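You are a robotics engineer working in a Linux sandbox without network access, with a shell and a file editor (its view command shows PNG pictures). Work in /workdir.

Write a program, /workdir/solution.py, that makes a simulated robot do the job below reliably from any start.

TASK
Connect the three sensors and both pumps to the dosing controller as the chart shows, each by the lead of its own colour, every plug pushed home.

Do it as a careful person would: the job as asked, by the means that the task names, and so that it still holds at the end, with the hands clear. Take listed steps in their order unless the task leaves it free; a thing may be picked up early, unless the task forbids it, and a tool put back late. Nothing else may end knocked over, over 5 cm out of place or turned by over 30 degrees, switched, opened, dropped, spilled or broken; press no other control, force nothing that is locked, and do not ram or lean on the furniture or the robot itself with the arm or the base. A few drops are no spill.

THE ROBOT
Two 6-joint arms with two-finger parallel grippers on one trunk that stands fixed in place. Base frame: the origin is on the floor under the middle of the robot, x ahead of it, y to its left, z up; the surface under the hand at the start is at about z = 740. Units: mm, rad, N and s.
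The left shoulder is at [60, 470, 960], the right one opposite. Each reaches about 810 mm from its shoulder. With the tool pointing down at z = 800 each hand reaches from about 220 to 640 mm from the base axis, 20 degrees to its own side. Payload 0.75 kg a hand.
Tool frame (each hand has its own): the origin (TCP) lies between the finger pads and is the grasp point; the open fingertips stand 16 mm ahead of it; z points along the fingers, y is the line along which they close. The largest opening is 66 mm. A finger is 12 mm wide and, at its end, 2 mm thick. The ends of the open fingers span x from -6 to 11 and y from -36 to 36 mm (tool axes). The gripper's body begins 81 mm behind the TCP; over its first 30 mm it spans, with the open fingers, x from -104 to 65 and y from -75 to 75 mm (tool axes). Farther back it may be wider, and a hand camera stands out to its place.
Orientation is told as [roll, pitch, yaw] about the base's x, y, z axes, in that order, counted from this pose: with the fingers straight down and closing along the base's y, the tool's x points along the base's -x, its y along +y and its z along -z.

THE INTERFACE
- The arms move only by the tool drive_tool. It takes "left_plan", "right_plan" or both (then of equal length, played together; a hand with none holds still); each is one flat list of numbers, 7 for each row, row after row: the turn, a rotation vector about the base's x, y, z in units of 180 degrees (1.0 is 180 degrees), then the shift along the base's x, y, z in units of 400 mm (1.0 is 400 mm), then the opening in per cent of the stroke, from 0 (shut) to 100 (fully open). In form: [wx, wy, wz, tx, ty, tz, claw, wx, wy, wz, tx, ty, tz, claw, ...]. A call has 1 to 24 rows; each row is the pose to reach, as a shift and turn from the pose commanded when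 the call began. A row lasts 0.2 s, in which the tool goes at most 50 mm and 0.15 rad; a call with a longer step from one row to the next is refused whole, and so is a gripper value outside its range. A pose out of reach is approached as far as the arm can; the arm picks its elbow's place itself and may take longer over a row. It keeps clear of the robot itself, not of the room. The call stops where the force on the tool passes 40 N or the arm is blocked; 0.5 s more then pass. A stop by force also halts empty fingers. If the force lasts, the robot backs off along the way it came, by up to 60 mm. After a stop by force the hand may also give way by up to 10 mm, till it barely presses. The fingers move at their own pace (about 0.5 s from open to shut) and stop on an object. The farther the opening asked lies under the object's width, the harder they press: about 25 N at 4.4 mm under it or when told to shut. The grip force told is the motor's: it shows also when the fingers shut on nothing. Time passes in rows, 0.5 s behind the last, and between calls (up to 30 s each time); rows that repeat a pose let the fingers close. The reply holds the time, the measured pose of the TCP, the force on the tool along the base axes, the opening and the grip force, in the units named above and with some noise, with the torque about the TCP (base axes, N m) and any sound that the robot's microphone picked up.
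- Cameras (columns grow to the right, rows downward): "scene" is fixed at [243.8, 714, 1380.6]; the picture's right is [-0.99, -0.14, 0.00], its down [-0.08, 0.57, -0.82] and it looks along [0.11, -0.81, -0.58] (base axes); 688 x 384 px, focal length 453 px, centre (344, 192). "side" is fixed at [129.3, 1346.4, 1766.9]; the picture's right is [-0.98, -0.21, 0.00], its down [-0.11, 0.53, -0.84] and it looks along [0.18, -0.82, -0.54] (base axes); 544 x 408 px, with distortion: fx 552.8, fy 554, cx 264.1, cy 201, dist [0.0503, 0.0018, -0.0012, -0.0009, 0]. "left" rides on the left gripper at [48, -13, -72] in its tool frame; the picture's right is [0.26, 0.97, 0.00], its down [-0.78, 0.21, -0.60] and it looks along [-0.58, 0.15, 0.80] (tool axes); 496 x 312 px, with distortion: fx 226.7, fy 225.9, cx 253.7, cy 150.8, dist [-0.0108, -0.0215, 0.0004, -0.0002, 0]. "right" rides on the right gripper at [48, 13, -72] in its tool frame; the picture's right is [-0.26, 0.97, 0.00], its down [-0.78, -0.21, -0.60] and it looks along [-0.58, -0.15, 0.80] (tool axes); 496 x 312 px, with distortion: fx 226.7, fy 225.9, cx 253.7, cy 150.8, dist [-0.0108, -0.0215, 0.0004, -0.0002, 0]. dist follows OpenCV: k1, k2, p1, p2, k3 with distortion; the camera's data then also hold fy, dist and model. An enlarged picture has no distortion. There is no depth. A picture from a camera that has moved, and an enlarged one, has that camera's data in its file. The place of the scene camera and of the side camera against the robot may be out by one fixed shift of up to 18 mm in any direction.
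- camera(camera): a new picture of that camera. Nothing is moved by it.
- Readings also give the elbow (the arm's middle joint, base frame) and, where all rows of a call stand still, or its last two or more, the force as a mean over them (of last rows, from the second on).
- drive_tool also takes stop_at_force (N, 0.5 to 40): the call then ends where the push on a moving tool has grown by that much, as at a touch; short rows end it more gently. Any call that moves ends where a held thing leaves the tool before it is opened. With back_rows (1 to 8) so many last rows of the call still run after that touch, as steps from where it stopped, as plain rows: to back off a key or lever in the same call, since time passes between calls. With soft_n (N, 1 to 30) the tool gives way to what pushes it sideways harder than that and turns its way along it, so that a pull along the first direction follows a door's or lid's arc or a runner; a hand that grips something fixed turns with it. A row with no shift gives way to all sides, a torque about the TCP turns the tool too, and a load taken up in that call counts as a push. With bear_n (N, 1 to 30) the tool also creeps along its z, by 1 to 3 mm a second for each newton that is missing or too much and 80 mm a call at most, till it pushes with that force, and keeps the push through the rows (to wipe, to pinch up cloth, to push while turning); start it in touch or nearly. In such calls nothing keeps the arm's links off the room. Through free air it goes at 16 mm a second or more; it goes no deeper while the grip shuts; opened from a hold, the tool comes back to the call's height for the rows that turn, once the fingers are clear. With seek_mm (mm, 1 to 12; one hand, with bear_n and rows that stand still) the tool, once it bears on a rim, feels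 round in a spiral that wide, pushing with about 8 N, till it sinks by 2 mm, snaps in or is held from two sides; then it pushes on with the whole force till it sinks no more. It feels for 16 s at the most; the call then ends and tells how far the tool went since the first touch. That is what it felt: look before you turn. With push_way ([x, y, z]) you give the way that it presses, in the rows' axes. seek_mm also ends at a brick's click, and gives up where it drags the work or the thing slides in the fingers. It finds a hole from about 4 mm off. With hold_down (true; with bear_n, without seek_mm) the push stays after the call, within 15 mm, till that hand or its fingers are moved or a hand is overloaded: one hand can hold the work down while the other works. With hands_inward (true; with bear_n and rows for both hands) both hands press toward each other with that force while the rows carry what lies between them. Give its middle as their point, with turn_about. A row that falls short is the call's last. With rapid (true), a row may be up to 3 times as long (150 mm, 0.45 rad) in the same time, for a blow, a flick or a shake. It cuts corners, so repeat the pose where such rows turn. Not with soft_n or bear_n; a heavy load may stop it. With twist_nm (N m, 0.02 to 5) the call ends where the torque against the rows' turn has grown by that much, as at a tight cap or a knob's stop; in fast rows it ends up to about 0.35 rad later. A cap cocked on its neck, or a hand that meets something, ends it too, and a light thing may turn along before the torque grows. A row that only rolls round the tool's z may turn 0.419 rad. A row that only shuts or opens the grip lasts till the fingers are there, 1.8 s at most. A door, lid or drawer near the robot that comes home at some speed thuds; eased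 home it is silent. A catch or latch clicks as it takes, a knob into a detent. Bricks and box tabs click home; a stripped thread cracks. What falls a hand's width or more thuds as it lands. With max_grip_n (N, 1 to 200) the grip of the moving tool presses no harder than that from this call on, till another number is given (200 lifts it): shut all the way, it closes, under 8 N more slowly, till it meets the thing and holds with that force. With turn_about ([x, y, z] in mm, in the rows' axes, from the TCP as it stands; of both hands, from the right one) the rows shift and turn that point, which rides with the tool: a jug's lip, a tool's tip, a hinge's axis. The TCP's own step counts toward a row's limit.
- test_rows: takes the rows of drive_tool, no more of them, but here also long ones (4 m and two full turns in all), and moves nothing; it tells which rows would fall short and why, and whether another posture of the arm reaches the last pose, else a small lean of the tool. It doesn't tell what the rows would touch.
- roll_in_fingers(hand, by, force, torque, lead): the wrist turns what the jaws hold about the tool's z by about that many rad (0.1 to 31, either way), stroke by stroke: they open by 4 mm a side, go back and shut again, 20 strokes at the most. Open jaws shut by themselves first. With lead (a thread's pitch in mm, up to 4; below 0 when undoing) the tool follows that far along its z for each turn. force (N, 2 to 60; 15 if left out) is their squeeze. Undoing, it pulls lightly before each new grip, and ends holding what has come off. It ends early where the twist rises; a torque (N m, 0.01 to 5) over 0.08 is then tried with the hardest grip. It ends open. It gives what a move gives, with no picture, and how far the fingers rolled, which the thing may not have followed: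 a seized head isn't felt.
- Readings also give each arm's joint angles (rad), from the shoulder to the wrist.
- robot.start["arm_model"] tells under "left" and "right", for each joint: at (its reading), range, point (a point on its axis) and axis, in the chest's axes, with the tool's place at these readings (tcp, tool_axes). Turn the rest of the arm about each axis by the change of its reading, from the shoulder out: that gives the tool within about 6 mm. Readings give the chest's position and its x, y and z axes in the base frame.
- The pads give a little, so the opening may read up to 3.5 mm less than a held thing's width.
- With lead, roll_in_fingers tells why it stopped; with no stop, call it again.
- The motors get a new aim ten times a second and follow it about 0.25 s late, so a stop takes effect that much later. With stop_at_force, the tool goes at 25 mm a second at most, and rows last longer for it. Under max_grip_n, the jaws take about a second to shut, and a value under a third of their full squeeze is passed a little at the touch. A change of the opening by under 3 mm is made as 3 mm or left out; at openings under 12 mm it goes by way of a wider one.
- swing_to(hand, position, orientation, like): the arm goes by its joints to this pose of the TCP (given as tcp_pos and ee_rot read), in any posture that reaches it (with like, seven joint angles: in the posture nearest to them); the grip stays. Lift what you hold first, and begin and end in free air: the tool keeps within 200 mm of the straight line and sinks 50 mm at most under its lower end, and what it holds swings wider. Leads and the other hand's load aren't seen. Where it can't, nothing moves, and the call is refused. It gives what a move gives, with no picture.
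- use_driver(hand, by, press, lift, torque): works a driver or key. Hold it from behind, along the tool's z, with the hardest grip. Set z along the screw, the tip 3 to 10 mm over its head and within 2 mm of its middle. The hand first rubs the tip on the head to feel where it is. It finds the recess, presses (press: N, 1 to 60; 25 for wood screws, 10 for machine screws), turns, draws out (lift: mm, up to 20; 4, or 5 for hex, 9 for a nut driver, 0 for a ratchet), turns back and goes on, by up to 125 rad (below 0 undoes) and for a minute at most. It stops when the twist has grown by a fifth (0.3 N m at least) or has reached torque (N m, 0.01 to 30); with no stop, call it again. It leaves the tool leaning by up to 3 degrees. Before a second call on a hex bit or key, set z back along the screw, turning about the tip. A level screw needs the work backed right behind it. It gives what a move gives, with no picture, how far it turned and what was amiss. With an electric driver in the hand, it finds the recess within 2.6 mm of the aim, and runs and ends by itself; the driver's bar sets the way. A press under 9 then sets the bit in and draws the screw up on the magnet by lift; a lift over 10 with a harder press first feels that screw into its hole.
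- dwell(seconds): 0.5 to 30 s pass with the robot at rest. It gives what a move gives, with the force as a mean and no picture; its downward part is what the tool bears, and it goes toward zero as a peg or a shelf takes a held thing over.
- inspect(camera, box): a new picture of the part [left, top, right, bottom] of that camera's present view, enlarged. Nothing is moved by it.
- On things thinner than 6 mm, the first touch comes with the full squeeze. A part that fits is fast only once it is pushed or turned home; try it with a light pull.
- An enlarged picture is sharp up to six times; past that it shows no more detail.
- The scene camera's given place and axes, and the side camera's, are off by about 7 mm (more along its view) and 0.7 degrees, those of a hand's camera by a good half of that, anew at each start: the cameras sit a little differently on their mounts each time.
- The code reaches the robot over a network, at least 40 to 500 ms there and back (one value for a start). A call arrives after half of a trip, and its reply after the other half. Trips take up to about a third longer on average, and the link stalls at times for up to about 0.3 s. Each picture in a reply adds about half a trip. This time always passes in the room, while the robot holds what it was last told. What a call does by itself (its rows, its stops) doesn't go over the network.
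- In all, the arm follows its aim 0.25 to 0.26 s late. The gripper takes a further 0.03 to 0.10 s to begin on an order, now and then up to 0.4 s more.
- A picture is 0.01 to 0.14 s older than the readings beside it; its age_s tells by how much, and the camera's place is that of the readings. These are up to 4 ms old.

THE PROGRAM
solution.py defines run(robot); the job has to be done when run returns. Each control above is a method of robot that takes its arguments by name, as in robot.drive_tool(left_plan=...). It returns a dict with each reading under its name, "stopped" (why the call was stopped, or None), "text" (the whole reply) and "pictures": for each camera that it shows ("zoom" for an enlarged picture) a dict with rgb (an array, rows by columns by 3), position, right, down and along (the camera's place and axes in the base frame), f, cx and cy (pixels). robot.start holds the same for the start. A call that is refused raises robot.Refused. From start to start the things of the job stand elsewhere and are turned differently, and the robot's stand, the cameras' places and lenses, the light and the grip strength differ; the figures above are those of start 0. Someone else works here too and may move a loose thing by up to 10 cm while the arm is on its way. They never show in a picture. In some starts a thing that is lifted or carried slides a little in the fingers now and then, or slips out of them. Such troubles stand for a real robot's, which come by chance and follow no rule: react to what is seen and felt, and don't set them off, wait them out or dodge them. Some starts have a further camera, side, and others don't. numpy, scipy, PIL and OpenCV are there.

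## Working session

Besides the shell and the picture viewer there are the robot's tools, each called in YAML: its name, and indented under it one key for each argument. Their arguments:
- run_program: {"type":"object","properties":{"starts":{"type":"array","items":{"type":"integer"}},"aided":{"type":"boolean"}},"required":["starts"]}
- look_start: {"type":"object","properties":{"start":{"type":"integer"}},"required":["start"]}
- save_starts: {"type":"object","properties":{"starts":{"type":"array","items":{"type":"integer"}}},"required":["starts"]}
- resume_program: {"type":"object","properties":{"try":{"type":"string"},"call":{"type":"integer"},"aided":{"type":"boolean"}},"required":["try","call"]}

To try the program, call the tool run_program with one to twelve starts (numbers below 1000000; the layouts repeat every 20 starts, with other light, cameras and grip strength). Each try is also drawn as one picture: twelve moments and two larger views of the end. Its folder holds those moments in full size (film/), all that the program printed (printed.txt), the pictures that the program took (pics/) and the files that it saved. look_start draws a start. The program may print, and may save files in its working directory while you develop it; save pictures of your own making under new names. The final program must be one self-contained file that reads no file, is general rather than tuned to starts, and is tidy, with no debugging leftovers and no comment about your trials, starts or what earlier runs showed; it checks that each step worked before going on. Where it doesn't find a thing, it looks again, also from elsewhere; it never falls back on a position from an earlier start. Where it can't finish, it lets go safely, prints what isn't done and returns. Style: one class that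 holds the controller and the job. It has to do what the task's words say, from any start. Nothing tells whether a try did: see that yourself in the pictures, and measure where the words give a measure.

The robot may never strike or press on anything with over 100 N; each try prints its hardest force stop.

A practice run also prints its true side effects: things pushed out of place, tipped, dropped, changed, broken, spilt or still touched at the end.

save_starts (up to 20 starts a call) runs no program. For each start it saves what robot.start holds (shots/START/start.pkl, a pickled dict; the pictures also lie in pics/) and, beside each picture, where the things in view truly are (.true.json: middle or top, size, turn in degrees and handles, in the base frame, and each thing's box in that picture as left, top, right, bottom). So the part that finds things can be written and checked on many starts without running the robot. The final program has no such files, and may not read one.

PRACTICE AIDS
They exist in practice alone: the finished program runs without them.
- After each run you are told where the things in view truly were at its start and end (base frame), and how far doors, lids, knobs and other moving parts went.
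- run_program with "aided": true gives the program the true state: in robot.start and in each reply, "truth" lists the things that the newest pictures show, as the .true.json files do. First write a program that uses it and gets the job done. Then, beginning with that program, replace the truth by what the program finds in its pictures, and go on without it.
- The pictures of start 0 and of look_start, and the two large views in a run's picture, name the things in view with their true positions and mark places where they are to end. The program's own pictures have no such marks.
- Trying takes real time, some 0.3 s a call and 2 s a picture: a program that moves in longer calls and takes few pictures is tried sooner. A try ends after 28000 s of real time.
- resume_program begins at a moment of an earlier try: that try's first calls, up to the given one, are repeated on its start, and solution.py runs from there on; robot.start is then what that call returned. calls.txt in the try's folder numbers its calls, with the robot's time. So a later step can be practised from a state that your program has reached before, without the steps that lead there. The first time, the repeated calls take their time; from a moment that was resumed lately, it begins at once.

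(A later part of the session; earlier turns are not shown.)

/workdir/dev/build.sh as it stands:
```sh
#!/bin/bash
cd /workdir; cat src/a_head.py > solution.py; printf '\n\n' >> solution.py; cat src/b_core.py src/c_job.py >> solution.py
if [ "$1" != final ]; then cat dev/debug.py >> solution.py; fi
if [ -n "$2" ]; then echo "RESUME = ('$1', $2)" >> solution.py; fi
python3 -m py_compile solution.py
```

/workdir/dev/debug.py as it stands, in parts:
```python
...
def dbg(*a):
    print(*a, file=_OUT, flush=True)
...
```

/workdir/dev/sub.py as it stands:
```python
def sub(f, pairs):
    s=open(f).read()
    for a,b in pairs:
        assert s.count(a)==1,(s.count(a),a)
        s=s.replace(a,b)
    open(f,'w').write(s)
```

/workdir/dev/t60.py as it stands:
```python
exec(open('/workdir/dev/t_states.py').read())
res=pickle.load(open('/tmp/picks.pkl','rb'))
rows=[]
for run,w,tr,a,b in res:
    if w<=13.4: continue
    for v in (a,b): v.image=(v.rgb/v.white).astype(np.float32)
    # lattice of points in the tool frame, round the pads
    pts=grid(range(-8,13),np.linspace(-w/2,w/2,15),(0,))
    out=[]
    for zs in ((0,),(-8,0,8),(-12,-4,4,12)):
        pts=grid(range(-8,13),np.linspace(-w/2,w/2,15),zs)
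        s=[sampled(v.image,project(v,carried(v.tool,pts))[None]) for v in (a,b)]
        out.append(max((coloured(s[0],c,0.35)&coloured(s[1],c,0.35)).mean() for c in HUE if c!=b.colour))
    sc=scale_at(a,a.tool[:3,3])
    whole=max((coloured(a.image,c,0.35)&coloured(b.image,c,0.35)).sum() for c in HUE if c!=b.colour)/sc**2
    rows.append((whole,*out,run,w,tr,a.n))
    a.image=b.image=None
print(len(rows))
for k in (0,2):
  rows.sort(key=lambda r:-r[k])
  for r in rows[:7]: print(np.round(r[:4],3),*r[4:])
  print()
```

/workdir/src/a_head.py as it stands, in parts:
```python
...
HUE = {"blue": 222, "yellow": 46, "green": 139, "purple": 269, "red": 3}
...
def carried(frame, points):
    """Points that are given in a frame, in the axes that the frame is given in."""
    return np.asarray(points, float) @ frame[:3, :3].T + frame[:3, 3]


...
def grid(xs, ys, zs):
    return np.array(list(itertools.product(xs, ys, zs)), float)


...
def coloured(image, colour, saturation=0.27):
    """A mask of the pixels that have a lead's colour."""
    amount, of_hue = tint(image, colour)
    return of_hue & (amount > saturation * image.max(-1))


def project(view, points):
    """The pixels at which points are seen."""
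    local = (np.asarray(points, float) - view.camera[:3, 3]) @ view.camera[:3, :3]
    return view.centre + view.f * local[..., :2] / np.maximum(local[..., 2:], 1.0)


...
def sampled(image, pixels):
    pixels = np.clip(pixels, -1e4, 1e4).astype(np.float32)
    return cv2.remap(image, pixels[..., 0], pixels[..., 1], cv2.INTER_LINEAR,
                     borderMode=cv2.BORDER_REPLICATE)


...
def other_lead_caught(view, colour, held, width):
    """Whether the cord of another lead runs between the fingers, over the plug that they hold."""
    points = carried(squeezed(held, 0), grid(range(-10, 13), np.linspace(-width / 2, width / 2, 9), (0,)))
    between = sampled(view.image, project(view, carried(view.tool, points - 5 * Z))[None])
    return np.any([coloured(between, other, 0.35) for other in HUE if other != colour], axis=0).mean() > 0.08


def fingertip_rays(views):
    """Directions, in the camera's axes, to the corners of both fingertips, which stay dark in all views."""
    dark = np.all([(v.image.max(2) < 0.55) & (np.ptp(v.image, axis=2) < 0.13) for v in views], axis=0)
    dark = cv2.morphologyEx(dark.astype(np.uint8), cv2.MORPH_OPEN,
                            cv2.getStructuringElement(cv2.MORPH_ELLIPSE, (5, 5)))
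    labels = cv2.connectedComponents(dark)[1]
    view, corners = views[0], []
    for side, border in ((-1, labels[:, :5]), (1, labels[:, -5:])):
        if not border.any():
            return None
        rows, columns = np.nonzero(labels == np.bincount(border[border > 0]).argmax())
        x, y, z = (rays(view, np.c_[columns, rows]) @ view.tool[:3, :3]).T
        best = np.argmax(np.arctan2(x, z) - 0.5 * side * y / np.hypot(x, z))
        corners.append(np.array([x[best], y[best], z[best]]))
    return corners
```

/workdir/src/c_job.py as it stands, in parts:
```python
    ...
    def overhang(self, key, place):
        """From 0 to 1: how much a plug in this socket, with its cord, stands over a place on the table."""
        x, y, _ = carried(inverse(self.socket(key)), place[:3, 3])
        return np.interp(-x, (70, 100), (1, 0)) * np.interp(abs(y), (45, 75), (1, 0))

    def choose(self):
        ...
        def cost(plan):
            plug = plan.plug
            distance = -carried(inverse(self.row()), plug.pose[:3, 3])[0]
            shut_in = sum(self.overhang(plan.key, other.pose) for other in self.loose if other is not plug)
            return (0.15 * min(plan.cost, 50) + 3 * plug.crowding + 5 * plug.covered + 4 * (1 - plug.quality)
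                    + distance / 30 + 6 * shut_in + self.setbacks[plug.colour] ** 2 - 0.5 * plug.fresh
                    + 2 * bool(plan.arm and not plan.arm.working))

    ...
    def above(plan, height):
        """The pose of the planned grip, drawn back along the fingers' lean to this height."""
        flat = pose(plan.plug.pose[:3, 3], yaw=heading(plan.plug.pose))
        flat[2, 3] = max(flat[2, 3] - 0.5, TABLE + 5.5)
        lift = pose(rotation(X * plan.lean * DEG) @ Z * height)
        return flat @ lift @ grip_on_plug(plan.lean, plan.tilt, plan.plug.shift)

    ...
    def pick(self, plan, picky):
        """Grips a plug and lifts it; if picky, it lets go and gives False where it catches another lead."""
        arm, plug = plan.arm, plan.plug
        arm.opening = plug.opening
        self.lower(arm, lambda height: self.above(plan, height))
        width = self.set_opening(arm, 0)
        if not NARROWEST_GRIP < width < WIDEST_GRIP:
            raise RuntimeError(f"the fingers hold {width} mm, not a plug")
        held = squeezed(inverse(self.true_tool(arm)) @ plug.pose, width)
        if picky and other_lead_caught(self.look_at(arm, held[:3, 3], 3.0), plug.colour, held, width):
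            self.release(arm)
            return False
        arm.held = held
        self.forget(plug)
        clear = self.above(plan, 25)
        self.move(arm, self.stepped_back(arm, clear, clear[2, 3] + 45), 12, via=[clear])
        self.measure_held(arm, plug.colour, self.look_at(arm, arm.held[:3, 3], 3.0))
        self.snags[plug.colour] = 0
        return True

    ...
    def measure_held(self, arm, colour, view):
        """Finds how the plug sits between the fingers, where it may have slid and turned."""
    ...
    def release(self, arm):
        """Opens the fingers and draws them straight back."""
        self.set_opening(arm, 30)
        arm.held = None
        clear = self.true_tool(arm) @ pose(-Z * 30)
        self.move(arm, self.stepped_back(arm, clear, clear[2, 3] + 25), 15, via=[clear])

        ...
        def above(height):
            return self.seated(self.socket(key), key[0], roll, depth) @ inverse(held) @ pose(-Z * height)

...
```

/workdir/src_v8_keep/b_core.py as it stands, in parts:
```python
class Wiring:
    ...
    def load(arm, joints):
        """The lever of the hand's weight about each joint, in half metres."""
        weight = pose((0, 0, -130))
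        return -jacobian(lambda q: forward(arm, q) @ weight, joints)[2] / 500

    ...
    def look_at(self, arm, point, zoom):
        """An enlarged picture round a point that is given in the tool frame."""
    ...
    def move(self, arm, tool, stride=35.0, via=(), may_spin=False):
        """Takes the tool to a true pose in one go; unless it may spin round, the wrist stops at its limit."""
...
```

```bash
cd /workdir && sed -i 's/    if w<=13.4: continue/    pass/; s/for k in (0,2):/for k in (1,):/; s/rows\[:7\]/rows[:14]/' dev/t60.py && python3 dev/t60.py; sed -n 1,75p src/a_head.py
```

```text
888
[44.62  0.08  0.06  0.05] 056_start6139 14.0 ['pop', 'XX', 'LAY'] 76
[40.8   0.04  0.02  0.03] 056_start6018 12.9 [] 82
[6.62 0.03 0.02 0.02] 056_start6099 13.0 [] 100
[5.3  0.01 0.01 0.01] 044_start136 13.0 [] 83
[17.02  0.01  0.03  0.03] 040_start135 12.9 [] 46
[1.94 0.01 0.   0.01] 044_start147 13.1 [] 87
[0.35 0.   0.   0.  ] 044_start141 12.9 [] 59
[107.05   0.     0.     0.  ] 056_start6119 12.7 [] 85
[0. 0. 0. 0.] 037_start100 13.0 [] 16
[0. 0. 0. 0.] 037_start100 13.0 [] 23
[0. 0. 0. 0.] 037_start100 13.0 [] 30
[0. 0. 0. 0.] 037_start100 13.2 [] 37
[0. 0. 0. 0.] 037_start100 13.0 [] 44
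[0. 0. 0. 0.] 037_start100 13.0 [] 51

"""Connects the three sensors and both pumps to the dosing controller.

The hand cameras are the only eyes.  The row of coloured socket rings serves to find the
devices and to calibrate each arm; plugs are found, on the table and between the fingers, by
fitting their outline.  Poses are 4 x 4 matrices in the base frame; units are mm, rad and N.
"""
import itertools
from collections import Counter
from types import SimpleNamespace as Record

import cv2
import numpy as np
from scipy.ndimage import distance_transform_edt

DEG = np.pi / 180
X, Y, Z = np.eye(3)
TABLE = 740.0

# The leads, by the chart: hue, the device that each one serves, and the length of its pins.
HUE = {"blue": 222, "yellow": 46, "green": 139, "purple": 269, "red": 3}
DEVICE = {"blue": "pH sensor", "yellow": "REDOX sensor", "green": "TEMP sensor",
          "purple": "ENZYME pump", "red": "ACID pump"}
PIN = {"blue": 14.0, "yellow": 14.0, "green": 14.0, "purple": 10.0, "red": 10.0}

# The sockets in the frame of their row (x into the devices, y to the left along the row).
SOCKETS = {("blue", "device"): 315.0, ("yellow", "device"): 252.0, ("green", "device"): 189.0,
           ("blue", "controller"): 90.0, ("yellow", "controller"): 45.0,
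           ("green", "controller"): 0.0, ("purple", "controller"): -60.0,
           ("red", "controller"): -110.0, ("purple", "device"): -220.0, ("red", "device"): -315.0}
SOCKET_HEIGHT = 45.0
DEVICE_TOP, ROW_HALF_LENGTH = 80.0, 375.0
CHART_BEHIND, CHART_TOP = 100.0, 230.0
RING_RADIUS, RING_OUTER = 10.2, 12.3

# A plug in its own frame (x toward the pin, origin in the middle of its square body).
HALF_LENGTH, HALF_WIDTH, ROUNDING, BOOT = 14.0, 6.97, 2.95, 10.2
CORD_LENGTH, CORD_WIDTH = 430.0, 5.0
GAP_WANTED, GAP_ALLOWED = 0.65, 1.1
NARROWEST_GRIP, WIDEST_GRIP = 11.0, 19.2

# The hand in the tool frame.
FINGERS_DOWN = np.diag([-1.0, 1.0, -1.0, 1.0])
STROKE = 66.0
TIP_CORNER = (8.6, 15.5)
WRIST, FULL_STRETCH = 200.0, 603.0
JOINTS, JOINT_MARGIN = [0, 1, 3, 4, 5, 6], 0.12
SIDE = {"left": 1, "right": -1}

# The robot's stand and the feet of its arms, and the distance that the robot keeps from them.
STAND_FRONT, STAND_TOP, KEEP_OFF = 170.0, 820.0, 9.0
FOOT, FOOT_RADIUS, FOOT_TOP = (60.0, 470.0), 100.0, 884.0

# When to give up: after so many attempts at a plug, unwanted stops of an arm, or rounds of checks.
MOST_STEPS, MOST_JOLTS, MOST_ROUNDS = 45, 15, 5


# ---------------------------------------------------------------- geometry

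def rotation(vector):
    return cv2.Rodrigues(np.asarray(vector, float).reshape(3, 1))[0]


def rotation_vector(matrix):
    skew = np.array([matrix[2, 1] - matrix[1, 2], matrix[0, 2] - matrix[2, 0],
                     matrix[1, 0] - matrix[0, 1]]) / 2
    sine = np.linalg.norm(skew)
    return skew * np.arctan2(sine, (np.trace(matrix) - 1) / 2) / max(sine, 1e-12)


def pose(position=(0, 0, 0), roll=0.0, pitch=0.0, yaw=0.0):
    result = np.eye(4)
    result[:3, :3] = rotation(Z * yaw) @ rotation(Y * pitch) @ rotation(X * roll)
    result[:3, 3] = position
    return result
```

```bash
cd /workdir && cat > /tmp/e.py <<'EOF'
exec(open('dev/sub.py').read())
sub('src/a_head.py',[('''def fingertip_rays(views):''','''def other_lead_lifted(views, colour, width):
    """Whether a grip is too wide for a plug alone, and another lead stays between the pads in all views."""
    points = grid(range(-8, 13), np.linspace(-width / 2, width / 2, 15), (0,))
    between = [sampled(view.image, project(view, carried(view.tool, points))[None]) for view in views]
    shares = [np.all([coloured(seen, other, 0.35) for seen in between], axis=0).mean()
              for other in HUE if other != colour]
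    return width > 13.4 and max(shares) > 0.02


def fingertip_rays(views):''')])
sub('src/c_job.py',[('''        if picky and other_lead_caught(self.look_at(arm, held[:3, 3], 3.0), plug.colour, held, width):
''','''        gripped = self.look_at(arm, held[:3, 3], 3.0)
        if picky and other_lead_caught(gripped, plug.colour, held, width):
'''),
('''        self.measure_held(arm, plug.colour, self.look_at(arm, arm.held[:3, 3], 3.0))
        self.snags''','''        lifted = self.look_at(arm, held[:3, 3], 3.0)
        if picky and other_lead_lifted((gripped, lifted), plug.colour, width):
            self.move(arm, self.above(plan, 2), 12, via=[clear])
            self.release(arm)
            self.loose.append(plug)
            return False
        self.measure_held(arm, plug.colour, lifted)
        self.snags'''),
('''            shut_in = sum(self.overhang(plan.key, other.pose) for other in self.loose if other is not plug)
''','''            shut_in = sum(self.overhang(plan.key, other.pose) for other in self.loose
                          if other.colour != plug.colour)
'''),
('6 * shut_in','9 * shut_in')])
EOF
python3 /tmp/e.py; awk 'length>112' src/*.py; grep -n "def askew" -A14 src/a_head.py; cat dev/debug.py | head -120; dev/build.sh dev
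```

```text
170:def askew(width):
171-    """By how much a plug's body is rolled out of square with fingers that are this far apart."""
172-    return np.interp(width, (13.2, 15.2, 15.9), (0, 24, 45)) * DEG
173-
174-
175-def squeezed(plug, width):
176-    """How a plug sits, in the tool frame, once the fingers have closed on it to this width."""
177-    axis = plug[:3, 0] * [1, 0, 1] / np.hypot(plug[0, 0], plug[2, 0])
178-    held = pose(plug[:3, 3] * [1, 0, 1])
179-    held[:3, :3] = np.c_[axis, Y, np.cross(axis, Y)]
180-    return held @ pose(roll=-np.copysign(askew(width), plug[1, 2]))
181-
182-
183-def hand_points(opening):
184-    """Points on the surface of the hand, each with the distance that it has to keep from things."""


# ================================================================ development hooks
import pickle, time, copy, traceback, os
np.set_printoptions(suppress=True, precision=1, linewidth=200)
LOG = []; DRIVES = []; STATES = {}; _T0 = time.time(); _OUT = open("dbg.txt", "w")
def dbg(*a):
    print(*a, file=_OUT, flush=True)
def _wrap(name, after=None, before=None):
    if not hasattr(Wiring, name): return
    old = getattr(Wiring, name)
    def new(self, *a, **k):
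        if before: before(self, *a, **k)
        try: r = old(self, *a, **k)
        except RuntimeError as e:
            if not hasattr(e, "told"): e.told = 1; dbg(f"XX c{self.robot._n} t{self.reply['t']} {name}: {e}")
            raise
        if after: after(self, r, *a, **k)
        return r
    new.__name__ = name; setattr(Wiring, name, new)
def _look(self, view, arm, box=None):
    view.n = len(LOG); view.t = self.reply.get("t"); view.call = self.robot._n; view.truth = self.reply.get("truth")
    view.unknowns = self.unknowns.copy(); view.held = arm.held; view.kind = traceback.extract_stack()[-3].name
    if view.kind == "look_at": view.kind = traceback.extract_stack()[-4].name
    LOG.append(view)
_wrap("look", _look)
def _key(k): return k[0][:2] + k[1][0]
def _rings(self, seen, view, **k):
    d = change_between(self.true_tool(view.arm, view.joints), view.tool); view.seen = seen; view.unknowns = self.unknowns.copy()
    dbg(f"  rings v{view.n}", {_key(k): v for k, v in seen.items()}, "local", d[:3], d[3:] / DEG, "row", self.unknowns[36:39], round(self.unknowns[39] / DEG, 2))
_wrap("sight_rings", _rings)
def _move(self, r, arm, tool, *a, **k):
    d = change_between(tool, self.true_tool(arm))
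    dbg(f"    move {arm.name} c{self.robot._n} t{self.reply['t']} to", tool[:3, 3], "err", d[:3], d[3:] / DEG, "F", self.reply[arm.name + "_ft_force"], "via" * bool(k.get("via") or len(a) > 1 and a[1]))
_wrap("move", _move)
def _drive(self, r, arm, path, **k):
    DRIVES.append(dict(call=self.robot._n, arm=arm.name, joints=arm.joints.copy(), command=arm.command.copy(), lag=arm.lag.copy(), options=k, reply={a: b for a, b in self.reply.items() if a != 'pictures'}))
    extra = [l for l in self.reply["text"].split("\n") if not l.startswith(("t:", "left", "right", "chest", "stops so far", "hardest"))]
    if extra: dbg(f"  !! c{self.robot._n} t{self.reply['t']}", extra)
_wrap("drive", _drive)
def _plug(p): return f"{p.colour[:2]}({p.pose[0,3]:.0f},{p.pose[1,3]:.0f},{p.pose[2,3]:.0f} h{heading(p.pose)/DEG:.0f} q{p.quality:.2f} c{p.crowding:.1f}{'C' * bool(getattr(p, 'covered', 0))}{'*' * p.fresh})"
_wrap("note_plugs", lambda s, r, v: dbg(f"  table v{v.n}", *map(_plug, s.loose)))
_wrap("calibrate_mount", lambda s, r, arm, v: dbg("mount", arm.name, r, s.unknowns[arm.slots][12:15]))
_wrap("calibrate", lambda s, r, arm: dbg("calibrated", arm.name, s.unknowns[arm.slots][:12] / DEG, s.unknowns[arm.slots][12:15]))
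_wrap("choose", lambda s, p: dbg(f"PLAN c{s.robot._n} t{s.reply['t']}", _key(p.key), p.arm and p.arm.name, _plug(p.plug), p.arm and f"lean {p.lean} tilt {p.tilt} cost {p.cost:.1f}"), lambda s: snap(s))
_wrap("close_look", lambda s, r, p: (setattr(LOG[-1], "plug", p.plug.pose), dbg(f"  close v{LOG[-1].n}", _plug(p.plug), p.plug.shift, p.plug.opening)))
_wrap("set_opening", lambda s, w, arm, o, *a: dbg(f"  jaws {o} -> {w}", s.reply[arm.name + "_grasp_force"]))
_caught = other_lead_caught
def other_lead_caught(view, *a):
    r = _caught(view, *a)
    if r: dbg(f" CAUGHT v{view.n}")
    return r
_cord_shift = cord_shift
def cord_shift(far, near, *a):
    r = _cord_shift(far, near, *a); dbg(f"  cord shift v{near.n}", r); return r
_FIT = []; _fit_plug = fit_plug
def fit_plug(*a, **k):
    r = _fit_plug(*a, **k); _FIT.append(r); return r
def _held(s, r, arm, colour, v):
    d = inverse(v.held) @ arm.held; v.plug = v.tool @ arm.held; v.colour = colour
    dbg(f"  held v{v.n} q{max(f[1] for f in _FIT):.2f} n{len(_FIT)} change", d[:3, 3], rotation_vector(d[:3, :3]) / DEG)
_wrap("measure_held", _held, lambda *a: _FIT.clear())
_wrap("push_home", lambda s, r, *a: dbg("  PUSH", r), lambda s, arm, target, aim: dbg("  push from", s.tip_of(arm, target), "aim", aim))
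_wrap("press", lambda s, r, arm, target, tip, force, guided: dbg(f"   press c{s.robot._n} f{force:.0f}{'g' * guided} want", np.array(tip), "tip", s.tip_of(arm, target), "F", s.reply[arm.name + "_ft_force"]))
_wrap("insert", None, lambda s, arm, key, roll: (snap(s), dbg(f" INSERT c{s.robot._n}", _key(key), "roll", roll)))
def _home(s, r, arm, key):
    v = LOG[-1]; p, q = max(_FIT, key=lambda f: f[1]); v.plug = p; d = inverse(s.seated(s.socket(key), key[0], s.plugged.get(key, 0), PIN[key[0]])) @ p
    dbg(f" HOME v{v.n}", _key(key), r if r is None else round(r, 1), f"q{q:.2f} ring {getattr(v, 'seen', {}).get(key)}", d[:3, 3], rotation_vector(d[:3, :3]) / DEG)
_wrap("gap_seen", _home, lambda *a: _FIT.clear())
for _n in ("pick", "connect", "go_round", "let_go", "prepare", "check", "next_plug", "release", "put_back"): _wrap(_n)
_wrap("rock", None, lambda s, *a: dbg(f" ROCK c{s.robot._n}"))
_wrap("shed_cord", None, lambda s, *a: dbg(f" SHED c{s.robot._n}"))
_wrap("lay_down", None, lambda s, arm, key: dbg(f" LAY c{s.robot._n}", _key(key)))
_wrap("put_right", None, lambda s, key, gap, anew: dbg(f" AGAIN c{s.robot._n}", _key(key), round(gap, 1), "ANEW" * anew))
_wrap("tug", None, lambda s, p: dbg(f" TUG c{s.robot._n}", _plug(p)))
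_old_grips = Wiring.cord_grips
def _grips(s, view, plug):
    r = list(_old_grips(s, view, plug)); b = cheapest(r + [(np.inf, None, None, np.eye(4), 0)])
    dbg(f"  cord grips v{view.n}", len(r) // 20, "best", round(b[0], 1), b[3][:3, 3], b[4]); return r
Wiring.cord_grips = _grips
_wrap("tug_goal", lambda s, g, arm, p, tool, length: dbg("  tug", arm.name, tool[:3, 3], "to", g[:3, 3], "length", length))
_wrap("check_all", None, lambda s: (snap(s), dbg(f"CHECK c{s.robot._n} t{s.reply['t']}")))
def snap(j):
    d = {k: v for k, v in vars(j).items() if k not in ("robot", "prepare")}
    d["reply"] = {k: v for k, v in j.reply.items() if k != "pictures"}
    d["table_views"] = [Record(**{**vars(v), "image": np.zeros(v.image.shape[:2] + (0,)), "cords": v.cords.astype(np.uint8)}) for v in j.table_views]
    import zlib; STATES[j.robot._n] = zlib.compress(pickle.dumps(d))
def restore(robot, run, call):
    import glob, zlib
    states, start = pickle.load(open(glob.glob(f"/workdir/runs/{run}*/states.pkl")[0], "rb"))
    class Proxy:
        def __getattr__(self, k): return getattr(robot, k)
    p = Proxy(); p.start = start
    j = Wiring(p); vars(j).update(pickle.loads(zlib.decompress(states[call])))
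    assert abs(j.reply["t"] - robot.start["t"]) < 0.7, (j.reply["t"], robot.start["t"], "resume from the snapshot's number less one")
    if not isinstance(j.failed_grips, list): j.failed_grips = []
    for q in j.loose:
        if not hasattr(q, "eye"): q.fresh = False
    for v in j.table_views: v.cords = v.cords.astype(np.float32)
    return j
def save(job):
    out = []
    for v in LOG:
        d = dict(vars(v)); d["rgb"] = np.clip(v.image * v.arm.white + 0.5, 0, 255).astype(np.uint8); d["white"] = v.arm.white; d["arm"] = v.arm.name; del d["image"]; d.pop("cords", 0); out.append(d)
    pickle.dump(dict(views=out, start={k: v for k, v in job.robot.start.items()}, unknowns=job.unknowns, drives=DRIVES), open("log.pkl", "wb"))
    pickle.dump((STATES, job.robot.start), open("states.pkl", "wb"))
    dbg("END plugged", len(job.plugged), "setbacks", dict(+job.setbacks), "calls", job.robot._n, "t", job.reply["t"], "wall", round(time.time() - _T0), "cpu", round(time.process_time()))
RESUME = None
def run(robot):
    resumed = RESUME and robot.start["t"] > 1
    job = restore(robot, *RESUME) if resumed else Wiring(robot)
    if resumed: job.prepare = lambda *a: None
    try: job.run()
    except Exception: dbg(traceback.format_exc()); raise
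    finally: vars(job).pop("prepare", 0); save(job)
```

```bash
cd /workdir && python3 - <<'EOF'
exec(open('dev/sub.py').read())
sub('dev/debug.py',[('_cord_shift = cord_shift\n','''_lifted = other_lead_lifted
def other_lead_lifted(views, *a):
    r = _lifted(views, *a)
    if r: dbg(f" CAUGHT lifted v{views[1].n}")
    return r
_cord_shift = cord_shift
''')])
EOF
grep -n "PLAN\|v7[4-8] \|TUG\|LAY" runs/056_start6139/dbg.txt | cut -c1-170 | head -30; cat dev/s.sh
```

```text
33:PLAN c33 t44.9 red right re(504,28,748 h96 q1.00 c0.0*) lean -32 tilt 17 cost 9.8
72:PLAN c67 t91.9 rec right re(468,10,746 h93 q0.97 c0.0*) lean -16 tilt 27 cost 2.9
112:PLAN c101 t143.2 grd left gr(483,175,748 h-90 q1.00 c0.0*) lean 16 tilt 17 cost 5.3
149:PLAN c133 t187.2 puc left pu(464,93,746 h93 q0.99 c0.0*) lean -16 tilt 17 cost 8.0
184:PLAN c164 t237.2 yed left ye(394,75,747 h-120 q1.00 c0.0*) lean 0 tilt 22 cost 0.8
221:PLAN c196 t281.6 bld left bl(325,169,746 h-91 q1.00 c0.0*) lean 0 tilt 22 cost 0.9
265:PLAN c234 t332.4 grc left gr(441,174,748 h-90 q1.00 c0.0*) lean 0 tilt 27 cost 1.3
306:PLAN c269 t378.4 pud None pu(503,97,747 h94 q0.99 c0.0*) None
307: TUG c269 pu(503,97,747 h94 q0.99 c0.0*)
327:PLAN c286 t406.7 blc left bl(284,176,745 h-89 q0.90 c0.5*) lean -8 tilt 22 cost 0.4
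367:  table v74 pu(419,84,746 h46 q0.96 c0.0*)
368:PLAN c321 t455.4 pud right pu(419,84,746 h46 q0.96 c0.0*) lean 0 tilt 32 cost 2.4
370:  close v75 pu(419,83,746 h44 q0.96 c0.0*) 0 28
379:  held v77 q0.71 n1 change [-3.3 -1.1  1.9] [ 9.9 -0.1 -1.1]
384: LAY c335 pud
395:  table v78 pu(442,-43,747 h-27 q0.60 c0.0)
399:PLAN c347 t502.1 pud right pu(445,-40,746 h-22 q1.00 c0.0*) lean 8 tilt 22 cost 1.1
438:PLAN c381 t546.4 yec left ye(277,61,746 h-130 q0.96 c0.0*) lean 0 tilt 22 cost 0.9
530:PLAN c455 t647.0 grc left gr(394,37,748 h-162 q0.84 c0.3*) lean 8 tilt 22 cost 1.9
#!/bin/bash
python3 /workdir/dev/sum.py $1 | sed 's/the force on the tool passed its limi[^]]*//g' | cut -c1-330 | grep -vE '^c[0-9]+ \w+ \w \([^)]*\) l\S+ t\S+ \$\S+( w1[0-9.]+)? P[0-9]+\+ (gap|...)=-?0\.[0-9]$' | grep -v '^$' | grep -vE '^CHECK c[0-9]+ t\S+( ...=-?0\.[0-9]){10}$'
```

```bash
cd /workdir && dev/build.sh 056_start6139 321 && grep -n "^31[5-9]\|^32[0-2]" runs/056_start6139/calls.txt | cut -c1-80; python3 - <<'EOF'
import pickle
s,_=pickle.load(open('/workdir/runs/056_start6139/states.pkl','rb')); print(sorted(s))
EOF
```

```text
315:315 446.2 s drive_tool
316:316 448.3 s drive_tool
317:317 448.4 s inspect
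318:318 451.9 s drive_tool
319:319 455.4 s drive_tool
320:320 455.6 s inspect
321:321 458.0 s drive_tool
322:322 458.1 s inspect
[31, 45, 65, 77, 98, 112, 131, 145, 161, 174, 194, 207, 232, 245, 267, 282, 296, 318, 333, 340, 341, 357, 374, 393, 415, 450, 466, 491]
```

```bash
cd /workdir && dev/build.sh 056_start6139 318
```

```text
(no output)
```

resume_program:
  try: "056_start6139"
  call: 316

```text
start 6139: the program ran to its end; ended at 681 s after 172 calls; force stops 2, the hardest at 40 N; side effects: none; picture: runs/057_start6139/film.png
truly, at the start (base frame, mm): blue lead middle [303.0, 308.0, 743.0]; blue plug middle [282.0, 170.0, 747.0], turned -117.0 degrees; blue plug middle [322.0, 170.0, 747.0], turned -88.0 degrees; yellow lead middle [405.0, 217.0, 743.0]; yellow plug middle [355.0, 96.0, 747.0], turned -82.0 degrees; yellow plug middle [389.0, 76.0, 747.0], turned 74.0 degrees; green lead middle [458.0, 312.0, 743.0]; green plug middle [438.0, 174.0, 747.0], turned -102.0 degrees; green plug middle [478.0, 174.0, 747.0], turned -83.0 degrees; purple lead middle [416.0, -8.0, 743.0]; purple plug middle [459.0, 96.0, 747.0], turned 25.0 degrees; purple plug middle [499.0, 98.0, 747.0], turned 17.0 degrees; red lead middle [497.0, -107.0, 743.0]; red plug middle [460.0, 25.0, 747.0], turned 168.0 degrees; red plug middle [500.0, 31.0, 747.0], turned -134.0 degrees
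truly, at the end (base frame, mm): blue lead middle [393.0, 263.0, 763.0]; blue plug middle [518.0, 150.0, 785.0], turned -94.0 degrees; blue plug middle [518.0, 375.0, 785.0], turned 109.0 degrees; yellow lead middle [399.0, 199.0, 762.0]; yellow plug middle [518.0, 105.0, 785.0], turned -71.0 degrees; yellow plug middle [518.0, 312.0, 785.0], turned 92.0 degrees; green lead middle [394.0, 168.0, 763.0]; green plug middle [518.0, 60.0, 785.0], turned 90.0 degrees; green plug middle [518.0, 249.0, 785.0], turned -131.0 degrees; purple lead middle [423.0, -87.0, 759.0]; purple plug middle [516.0, 1.0, 785.0], turned -93.0 degrees; purple plug middle [516.0, -160.0, 785.0], turned -83.0 degrees; red lead middle [470.0, -171.0, 762.0]; red plug middle [516.0, -50.0, 785.0], turned 89.0 degrees; red plug middle [516.0, -255.0, 785.0], turned -84.0 degrees
all ten plugs are home
```

```bash
cd /workdir && dev/s.sh 057; grep -n "CAUGHT\|TUG\|!!\|XX" runs/057_start6139/dbg.txt | cut -c1-200
```

```text
===== 057_start6139
CHECK c80 t557.8 bld=0.1 yed=0.1 grd=0.2 blc=-0.2 yec=-0.1 grc=-0.1 puc=1.7 [AGAIN c94 puc 1.7] puc=1.1 [AGAIN c110 puc 1.1 ANEW] [! c119 t605.7 ['heard: pop']] [SHED c119] [!40N] P11+ rec=-0.6 pud=-0.2 red=-0.4
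END plugged 10 setbacks {'purple': 0.5} calls 173 t 680.7 wall 757 cpu 18
36:  !! c33 t492.6 ['heard: snap']
84:  !! c75 t552.2 ['heard: snap']
140:  !! c119 t605.7 ['heard: pop']
166:  !! c139 t633.5 ['heard: snap', 'stopped in row 13 (left hand): the force on the tool passed its limit at 40 N (the readings are from after the stop); the commanded pose is now the measured one']
```

```bash
cd /workdir && sed -n 1,200p runs/057_start6139/dbg.txt | grep -v "    move\|rings" | cut -c1-200 | head -110
```

```text
  table v0 pu(419,84,746 h46 q0.90 c0.0*)
PLAN c4 t455.2 pud right pu(419,84,746 h46 q0.90 c0.0*) lean 0 tilt 32 cost 2.4
  close v1 pu(420,83,746 h45 q0.90 c0.0*) 0 28
  jaws 0 -> 12.8 33.3
  held v3 q0.74 n4 change [-2.2 -0.3  2.1] [ 0.7  2.2 -0.4]
 INSERT c16 pud roll 0
  held v5 q0.72 n1 change [ 0.5 -0.1 -0.1] [-0.5 -0.9  0.2]
  push from [-2.6 -1.7 -0.5] aim [0.  0.3]
   press c24 f0 want [3.5 0.  0.3] tip [ 2.4 -0.  -0.2] F [-11.6, -10.0, 3.3]
   press c25 f6g want [ 5.4 -0.   0.1] tip [ 3.8 -0.2 -0.4] F [-16.6, -8.0, 4.8]
   press c26 f6g want [ 6.8 -0.1  0. ] tip [ 5.1 -0.1 -0.2] F [-18.9, -11.3, 6.2]
   press c27 f13g want [ 6.6 -0.1 -0.1] tip [ 5.6 -0.1 -0.2] F [-19.2, -8.2, 3.4]
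   press c28 f17g want [ 7.1 -0.1 -0.1] tip [ 6.4  0.1 -0.4] F [-20.9, -6.4, 6.1]
 ROCK c28
   press c32 f21g want [ 7.9  0.1 -0.3] tip [ 8.3  0.2 -0.2] F [-19.1, -6.9, 2.0]
  !! c33 t492.6 ['heard: snap']
   press c33 f21g want [ 9.8  0.2 -0.1] tip [10.7  0.3 -0.5] F [-24.2, -10.2, 2.7]
   press c34 f12g want [11.7  0.2 -0.4] tip [10.9  0.3 -0.6] F [-19.1, -6.2, 5.3]
   press c35 f15g want [11.9  0.3 -0.5] tip [10.8  0.3 -0.6] F [-25.3, -10.9, 5.5]
  PUSH True
  jaws 30 -> 29.9 0.0
 HOME v6 pud -0.3 q0.68 ring 19 [ 0.3  0.  -0.1] [-2.1  0.  -0.1]
  table v7
  table v8
  table v9 ye(276,62,746 h-126 q1.00 c0.0*)
PLAN c46 t511.7 yec left ye(276,62,746 h-126 q1.00 c0.0*) lean 0 tilt 22 cost 0.9
  close v10 ye(277,61,748 h-126 q1.00 c0.0*) 0 28
  jaws 0 -> 13.0 33.5
  held v12 q0.94 n1 change [1.  0.3 1.6] [-0.2 -0.8  0.8]
 INSERT c57 yec roll 0
  held v14 q0.70 n1 change [ 0.7  0.1 -0.6] [-0.4 -1.4 -1.2]
  push from [-2.8  0.2  0.4] aim [0.  0.3]
   press c65 f0 want [3.5 0.  0.3] tip [ 3.3 -0.1  0.3] F [-15.1, 14.2, 2.5]
   press c66 f6g want [ 6.3 -0.1  0.3] tip [ 6.1 -0.2  0.4] F [-12.7, 6.6, 3.6]
   press c67 f6g want [ 9.1 -0.1  0.3] tip [ 9.1 -0.1  0.2] F [-19.9, 15.3, 3.9]
   press c68 f13g want [10.6 -0.1  0.2] tip [10.4 -0.1  0.2] F [-27.2, 17.5, 4.1]
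   press c69 f13g want [11.9 -0.1  0.2] tip [10.8 -0.1  0. ] F [-29.1, 18.5, 4.5]
   press c70 f17g want [12.3 -0.1  0.1] tip [11.1 -0.1  0. ] F [-27.8, 13.9, 4.4]
 ROCK c70
   press c74 f21g want [12.6 -0.1  0.1] tip [13.9 -0.  -1. ] F [-24.4, 12.7, -1.4]
  !! c75 t552.2 ['heard: snap']
   press c75 f13g want [15.4 -0.  -0.7] tip [15.6 -0.1 -0.9] F [-27.4, 16.1, 1.8]
   press c76 f12g want [16.6 -0.1 -0.7] tip [15.6 -0.1 -1.1] F [-25.5, 14.8, 4.7]
  PUSH True
  jaws 30 -> 29.9 0.0
 HOME v15 yec -0.1 q0.71 ring 28 [ 0.1  0.  -0.1] [2.7 0.2 0.2]
CHECK c80 t557.8
 HOME v16 bld 0.1 q0.92 ring 27 [ 0.  -0.1 -0.1] [-1.9  0.2  0.3]
 HOME v17 yed 0.1 q0.91 ring 29 [-0.1 -0.1 -0.1] [-2.6  0.   0.2]
 HOME v18 grd 0.2 q0.97 ring 28 [-0.2  0.1 -0. ] [-1.   0.1  0.1]
 HOME v19 blc -0.2 q0.92 ring 27 [ 0.2 -0.1 -0.2] [-0.9  0.3 -0.2]
 HOME v20 yec -0.1 q0.76 ring 28 [ 0.1  0.3 -0.1] [4.1 0.2 0.2]
 HOME v21 grc -0.1 q0.76 ring 23 [ 0.2  0.2 -0.1] [ 1.5  0.3 -0.1]
 HOME v22 puc 1.7 q0.86 ring 27 [-1.6  0.3  0. ] [-0.2  0.  -0.9]
 AGAIN c94 puc 1.7 
  jaws 0 -> 13.0 33.6
   press c104 f12g want [ 9.3 -0.  -0. ] tip [ 9.1 -0.3 -0.1] F [-24.3, 18.9, 7.2]
   press c105 f15g want [10.1 -0.3 -0.1] tip [ 9.2 -0.4 -0.1] F [-24.7, 16.0, 6.6]
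  jaws 30 -> 29.9 0.1
 HOME v24 puc 1.1 q0.84 ring 29 [-1.1 -0.   0.1] [-1.7 -0.4  0. ]
 AGAIN c110 puc 1.1 ANEW
  jaws 0 -> 12.8 33.6
  !! c119 t605.7 ['heard: pop']
 SHED c119
 INSERT c121 puc roll -20
  held v27 q0.74 n1 change [ 1.3  0.4 -1.4] [-0.1 -4.1 -0.2]
  push from [-3.8  0.3  0.6] aim [0.  0.3]
   press c129 f0 want [3.5 0.  0.3] tip [2.  0.4 0.1] F [-14.2, 16.4, 2.5]
   press c130 f6g want [5.  0.2 0.2] tip [3.7 0.2 0.1] F [-12.7, 11.4, 3.0]
   press c131 f6g want [6.7 0.1 0.2] tip [ 4.9  0.4 -0.3] F [-19.1, 18.5, 1.8]
   press c132 f13g want [ 6.4  0.3 -0.2] tip [ 6.2  0.1 -0. ] F [-16.8, 11.0, 3.6]
   press c133 f13g want [7.7 0.1 0. ] tip [ 6.4  0.  -0.1] F [-17.3, 11.2, 4.1]
   press c134 f17g want [ 7.9  0.  -0. ] tip [ 7.6  0.1 -0.5] F [-27.6, 20.2, 5.9]
   press c135 f17g want [ 9.1  0.1 -0.3] tip [ 7.8  0.1 -0.5] F [-27.2, 17.7, 4.5]
 ROCK c135
  !! c139 t633.5 ['heard: snap', 'stopped in row 13 (left hand): the force on the tool passed its limit at 40 N (the readings are from after the stop); the commanded pose is now the measured one']
   press c139 f21g want [ 9.3  0.1 -0.3] tip [11.8  0.3 -0.4] F [-2.0, 2.6, 2.2]
   press c140 f12g want [12.8  0.3 -0.3] tip [11.9  0.2 -0.6] F [-23.1, 16.6, 7.3]
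  PUSH True
  jaws 30 -> 29.9 0.0
 HOME v28 rec -0.6 q0.93 ring 17 [ 0.4  0.  -0. ] [ 0.   0.2 -0.2]
 HOME v29 pud -0.2 q0.77 ring 19 [-0.  -0.2  0.1] [-6.7 -0.2 -0.4]
 HOME v30 red -0.4 q0.70 ring 23 [ 0.5  0.2 -0.2] [-0.6  0.4 -0. ]
CHECK c151 t652.8
 HOME v31 red -0.5 q0.68 ring 22 [ 0.6  0.  -0.3] [-3.4  0.5 -0.2]
 HOME v32 pud -0.1 q0.78 ring 23 [0.1 0.  0. ] [-1.3 -0.3  0.1]
 HOME v33 rec -0.4 q0.93 ring 20 [ 0.5  0.  -0.2] [-0.8  0.1 -0.2]
 HOME v34 puc -0.1 q0.95 ring 20 [0.3 0.5 0.2] [ 1.3  0.6 -1. ]
 HOME v35 grc -0.1 q0.78 ring 23 [ 0.1  0.2 -0. ] [ 1.   0.1 -0.2]
```

```bash
cd /workdir && dev/build.sh dev && cat >> solution.py <<'EOF'
_N = [0]; _l2 = other_lead_lifted
def other_lead_lifted(views, *a):
    _N[0] += 1
    if _N[0] in (3, 8): dbg(f" CAUGHT forced v{views[1].n}"); return True
    return _l2(views, *a)
EOF
```

```text
(no output)
```

run_program:
  starts: [7017,7019,7004,7012]

```text
start 7017: the program ran to its end; ended at 706 s after 446 calls; force stops 0; side effects: none; picture: runs/058_start7017/film.png
truly, at the start (base frame, mm): blue lead middle [236.0, 158.0, 743.0]; blue plug middle [204.0, 23.0, 747.0], turned -122.0 degrees; blue plug middle [244.0, 19.0, 747.0], turned -93.0 degrees; yellow lead middle [401.0, 144.0, 744.0]; yellow plug middle [295.0, 49.0, 747.0], turned 99.0 degrees; yellow plug middle [329.0, 29.0, 747.0], turned -166.0 degrees; green lead middle [423.0, 183.0, 744.0]; green plug middle [400.0, 44.0, 747.0], turned -87.0 degrees; green plug middle [442.0, 45.0, 747.0], turned 123.0 degrees; purple lead middle [359.0, -301.0, 743.0]; purple plug middle [296.0, -179.0, 747.0], turned -14.0 degrees; purple plug middle [334.0, -166.0, 747.0], turned -5.0 degrees; red lead middle [460.0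, -173.0, 780.0]; red plug middle [393.0, -74.0, 747.0], turned 17.0 degrees; red plug middle [426.0, -52.0, 747.0], turned 63.0 degrees
truly, at the end (base frame, mm): blue lead middle [344.0, 213.0, 762.0]; blue plug middle [468.0, 100.0, 785.0], turned 63.0 degrees; blue plug middle [468.0, 325.0, 785.0], turned 48.0 degrees; yellow lead middle [376.0, 163.0, 765.0]; yellow plug middle [468.0, 55.0, 785.0], turned 90.0 degrees; yellow plug middle [468.0, 262.0, 785.0], turned 97.0 degrees; green lead middle [381.0, 155.0, 766.0]; green plug middle [468.0, 10.0, 785.0], turned 89.0 degrees; green plug middle [468.0, 199.0, 785.0], turned 94.0 degrees; purple lead middle [349.0, -169.0, 758.0]; purple plug middle [466.0, -50.0, 785.0], turned 87.0 degrees; purple plug middle [466.0, -210.0, 785.0], turned -78.0 degrees; red lead middle [381.0, -229.0, 771.0]; red plug middle [466.0, -100.0, 785.0], turned -76.0 degrees; red plug middle [466.0, -305.0, 785.0], turned -170.0 degrees
all ten plugs are home

start 7019: the program ran to its end; ended at 670 s after 498 calls; force stops 3, the hardest at 40 N; side effects: none; picture: runs/058_start7019/film.png
truly, at the start (base frame, mm): blue lead middle [304.0, 308.0, 743.0]; blue plug middle [282.0, 170.0, 747.0], turned -117.0 degrees; blue plug middle [322.0, 169.0, 747.0], turned -88.0 degrees; yellow lead middle [405.0, 217.0, 743.0]; yellow plug middle [355.0, 96.0, 747.0], turned -82.0 degrees; yellow plug middle [389.0, 76.0, 747.0], turned 74.0 degrees; green lead middle [458.0, 312.0, 743.0]; green plug middle [438.0, 173.0, 747.0], turned -102.0 degrees; green plug middle [478.0, 174.0, 747.0], turned -83.0 degrees; purple lead middle [416.0, -8.0, 743.0]; purple plug middle [459.0, 96.0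, 747.0], turned 25.0 degrees; purple plug middle [499.0, 98.0, 747.0], turned 17.0 degrees; red lead middle [497.0, -107.0, 743.0]; red plug middle [460.0, 25.0, 747.0], turned 168.0 degrees; red plug middle [500.0, 30.0, 747.0], turned -134.0 degrees
truly, at the end (base frame, mm): blue lead middle [393.0, 258.0, 761.0]; blue plug middle [518.0, 150.0, 785.0], turned -70.0 degrees; blue plug middle [517.0, 374.0, 785.0], turned -89.0 degrees; yellow lead middle [466.0, 270.0, 772.0]; yellow plug middle [518.0, 312.0, 785.0], turned 159.0 degrees; yellow plug middle [518.0, 105.0, 785.0], turned -114.0 degrees; green lead middle [480.0, 244.0, 784.0]; green plug middle [518.0, 61.0, 785.0], turned 88.0 degrees; green plug middle [518.0, 250.0, 785.0], turned -123.0 degrees; purple lead middle [470.0, -103.0, 762.0]; purple plug middle [516.0, 0.0, 785.0], turned -90.0 degrees; purple plug middle [516.0, -160.0, 785.0], turned -93.0 degrees; red lead middle [418.0, -165.0, 769.0]; red plug middle [516.0, -50.0, 785.0], turned 90.0 degrees; red plug middle [516.0, -255.0, 785.0], turned 167.0 degrees
all ten plugs are home

start 7004: the program ran to its end; ended at 795 s after 456 calls; force stops 2, the hardest at 40 N; side effects: none; picture: runs/058_start7004/film.png
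truly, at the start (base frame, mm): blue lead middle [313.0, 72.0, 745.0]; blue plug middle [207.0, -18.0, 747.0], turned 52.0 degrees; blue plug middle [239.0, -42.0, 747.0], turned 40.0 degrees; yellow lead middle [255.0, 273.0, 743.0]; yellow plug middle [304.0, 143.0, 747.0], turned -63.0 degrees; yellow plug middle [339.0, 162.0, 747.0], turned -64.0 degrees; green lead middle [440.0, 132.0, 743.0]; green plug middle [380.0, 17.0, 747.0], turned -113.0 degrees; green plug middle [411.0, -7.0, 747.0], turned 83.0 degrees; purple lead middle [389.0, -282.0, 743.0]; purple plug middle [381.0, -145.0, 747.0], turned -16.0 degrees; purple plug middle [421.0, -149.0, 747.0], turned 23.0 degrees; red lead middle [379.0, -216.0, 743.0]; red plug middle [355.0, -83.0, 747.0], turned -175.0 degrees; red plug middle [394.0, -79.0, 747.0], turned 178.0 degrees
truly, at the end (base frame, mm): blue lead middle [398.0, 198.0, 770.0]; blue plug middle [468.0, 100.0, 785.0], turned 99.0 degrees; blue plug middle [468.0, 325.0, 785.0], turned -87.0 degrees; yellow lead middle [342.0, 161.0, 760.0]; yellow plug middle [468.0, 55.0, 785.0], turned -93.0 degrees; yellow plug middle [468.0, 262.0, 785.0], turned 87.0 degrees; green lead middle [409.0, 129.0, 763.0]; green plug middle [468.0, 10.0, 785.0], turned 87.0 degrees; green plug middle [468.0, 199.0, 785.0], turned 91.0 degrees; purple lead middle [337.0, -129.0, 762.0]; purple plug middle [466.0, -50.0, 785.0], turned 92.0 degrees; purple plug middle [466.0, -210.0, 785.0], turned -131.0 degrees; red lead middle [355.0, -206.0, 767.0]; red plug middle [466.0, -100.0, 785.0], turned 176.0 degrees; red plug middle [466.0, -305.0, 785.0], turned -94.0 degrees
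all ten plugs are home

start 7012: the program ran to its end; ended at 735 s after 434 calls; force stops 0; side effects: none; picture: runs/058_start7012/film.png
truly, at the start (base frame, mm): blue lead middle [311.0, 144.0, 743.0]; blue plug middle [266.0, 12.0, 747.0], turned -126.0 degrees; blue plug middle [305.0, 4.0, 747.0], turned -118.0 degrees; yellow lead middle [336.0, 255.0, 744.0]; yellow plug middle [350.0, 118.0, 747.0], turned -78.0 degrees; yellow plug middle [387.0, 125.0, 747.0], turned 7.0 degrees; green lead middle [388.0, 155.0, 744.0]; green plug middle [419.0, 20.0, 747.0], turned 33.0 degrees; green plug middle [457.0, 33.0, 747.0], turned 18.0 degrees; purple lead middle [315.0, -228.0, 743.0]; purple plug middle [318.0, -91.0, 747.0], turned 82.0 degrees; purple plug middle [357.0, -96.0, 747.0], turned -102.0 degrees; red lead middle [360.0, -190.0, 743.0]; red plug middle [413.0, -64.0, 747.0], turned 9.0 degrees; red plug middle [447.0, -84.0, 747.0], turned -2.0 degrees
truly, at the end (base frame, mm): blue lead middle [397.0, 213.0, 759.0]; blue plug middle [518.0, 100.0, 785.0], turned -87.0 degrees; blue plug middle [518.0, 325.0, 785.0], turned -96.0 degrees; yellow lead middle [392.0, 157.0, 761.0]; yellow plug middle [518.0, 55.0, 785.0], turned 90.0 degrees; yellow plug middle [518.0, 262.0, 785.0], turned 103.0 degrees; green lead middle [398.0, 133.0, 761.0]; green plug middle [518.0, 10.0, 785.0], turned 90.0 degrees; green plug middle [518.0, 199.0, 785.0], turned -159.0 degrees; purple lead middle [387.0, -134.0, 762.0]; purple plug middle [515.0, -50.0, 786.0], turned 104.0 degrees; purple plug middle [516.0, -210.0, 785.0], turned -104.0 degrees; red lead middle [391.0, -202.0, 763.0]; red plug middle [516.0, -100.0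, 785.0], turned -151.0 degrees; red plug middle [516.0, -305.0, 785.0], turned -95.0 degrees
all ten plugs are home
```

```bash
cd /workdir && dev/s.sh 058; grep -h "CAUGHT\|XX" runs/058_*/dbg.txt | cut -c1-160
```

```text
===== 058_start7004
c96 rec r (357,-85 h94 c0.0) l0 t22 $0.8 [CAUGHT forced v32] [TUG c111 re(357,-84,746 h94 q1.00 c0.0)] [tug right [ 358.8 -124.5  755. ] to [ 298.8 -184.5  755. ] length 40]
c161 grc l (387,35 h-115 c0.0) l8 t22 $1.8 [!40N] [!40N] P13+ gap=-0.5
c265 yed l (341,165 h-61 c0.0) l-8 t22 $1.9 [CAUGHT forced v67] [TUG c279 ye(340,164,746 h-61 q1.00 c0.0)] [tug left [323.4 200.5 755. ] to [353.4 290.5 755. ] length 40]
END plugged 10 setbacks {} calls 457 t 794.6 wall 917 cpu 64
===== 058_start7012
c96 grd l (452,39 h-66 c0.0) l0 t22 $0.9 [CAUGHT forced v31] [TUG c111 gr(453,38,745 h-66 q1.00 c0.0)] [tug left [426.3  87.3 755. ] to [396.3 147.3 755. ] length 56]
c252 bld l (305,11 h-100 c0.0) l0 t22 $0.8 [CAUGHT forced v65] [TUG c265 bl(304,8,744 h-100 q1.00 c0.0)] [tug left [313.3  47.2 755. ] to [373.3 107.2 755. ] length 40]
CHECK c411 t695.6 bld=0.1 yed=-0.0 grd=0.0 blc=-0.3 yec=-0.2 grc=-0.5 puc=None puc=-0.3 rec=-0.4 pud=-0.4 red=-0.4
END plugged 10 setbacks {} calls 435 t 735.2 wall 861 cpu 56
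===== 058_start7017
c100 grc l (405,43 h-88 c0.0) l8 t22 $1.8 [CAUGHT forced v32] [TUG c113 gr(406,41,745 h-88 q1.00 c0.0)] [tug left [402.  128.8 755. ] to [342.  188.8 755. ] length 88]
c260 bld l (249,18 h-96 c0.0) l-8 t22 $1.2 [CAUGHT forced v66] [TUG c275 bl(249,17,745 h-96 q1.00 c0.0)] [tug left [257.7  72.5 755. ] to [317.7 132.5 755. ] length 56]
END plugged 10 setbacks {} calls 447 t 706.2 wall 843 cpu 61
===== 058_start7019
c99 red r (501,28 h85 c0.0) l-32 t22 $8.2 w15.6 [CAUGHT forced v31] [TUG c113 re(500,28,748 h85 q1.00 c0.0)] [tug right [ 464.2 -135.8  757.4] to [ 284.2 -105.8  757.4] length 168]
c159 puc l (462,93 h93 c0.0) l-16 t17 $8.3 [!40N] P8+ gap=0.2
c194 pud l (501,95 h91 c0.0) l-32 t22 $21.7 w15.9 [LAY c205 pud]
c250 yed l (391,76 h-120 c0.0) l0 t22 $0.8 [TUG c252 ye(391,76,747 h-120 q0.91 c0.7C*)] [tug left [411.3 110.7 755. ] to [441.3 170.7 755. ] length 40]
c266 yed l (416,135 h-130 c0.0) l0 t22 $0.8 [CAUGHT forced v66] [TUG c279 ye(416,135,747 h-130 q0.99 c0.0)] [tug left [440.5 166.8 755. ] to [410.5 256.8 755. ] length 40]
c293 yec l (396,213 h-151 c0.0) l8 t22 $1.6 [!40N] P8+ gap=-0.2
c395 bld l (336,180 h-81 c0.0) l-8 t22 $1.3 P8+ gap=0.9 gap=1.0 [AGAIN c426 bld 1.0] w13.8 gap=0.7
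c443 blc l (281,175 h-86 c0.0) l-8 t22 $1.4 [!40N] P10+ gap=-0.3
CHECK c477 t644.5 bld=1.0 yed=0.2 grd=0.6 blc=-0.1 yec=0.5 grc=0.6 puc=0.2 rec=-0.7 pud=-0.4 red=-0.6
END plugged 10 setbacks {} calls 499 t 669.7 wall 926 cpu 66
 CAUGHT forced v32
 CAUGHT forced v67
 CAUGHT forced v31
 CAUGHT forced v65
 CAUGHT forced v32
 CAUGHT forced v66
 CAUGHT forced v31
 CAUGHT forced v66
```

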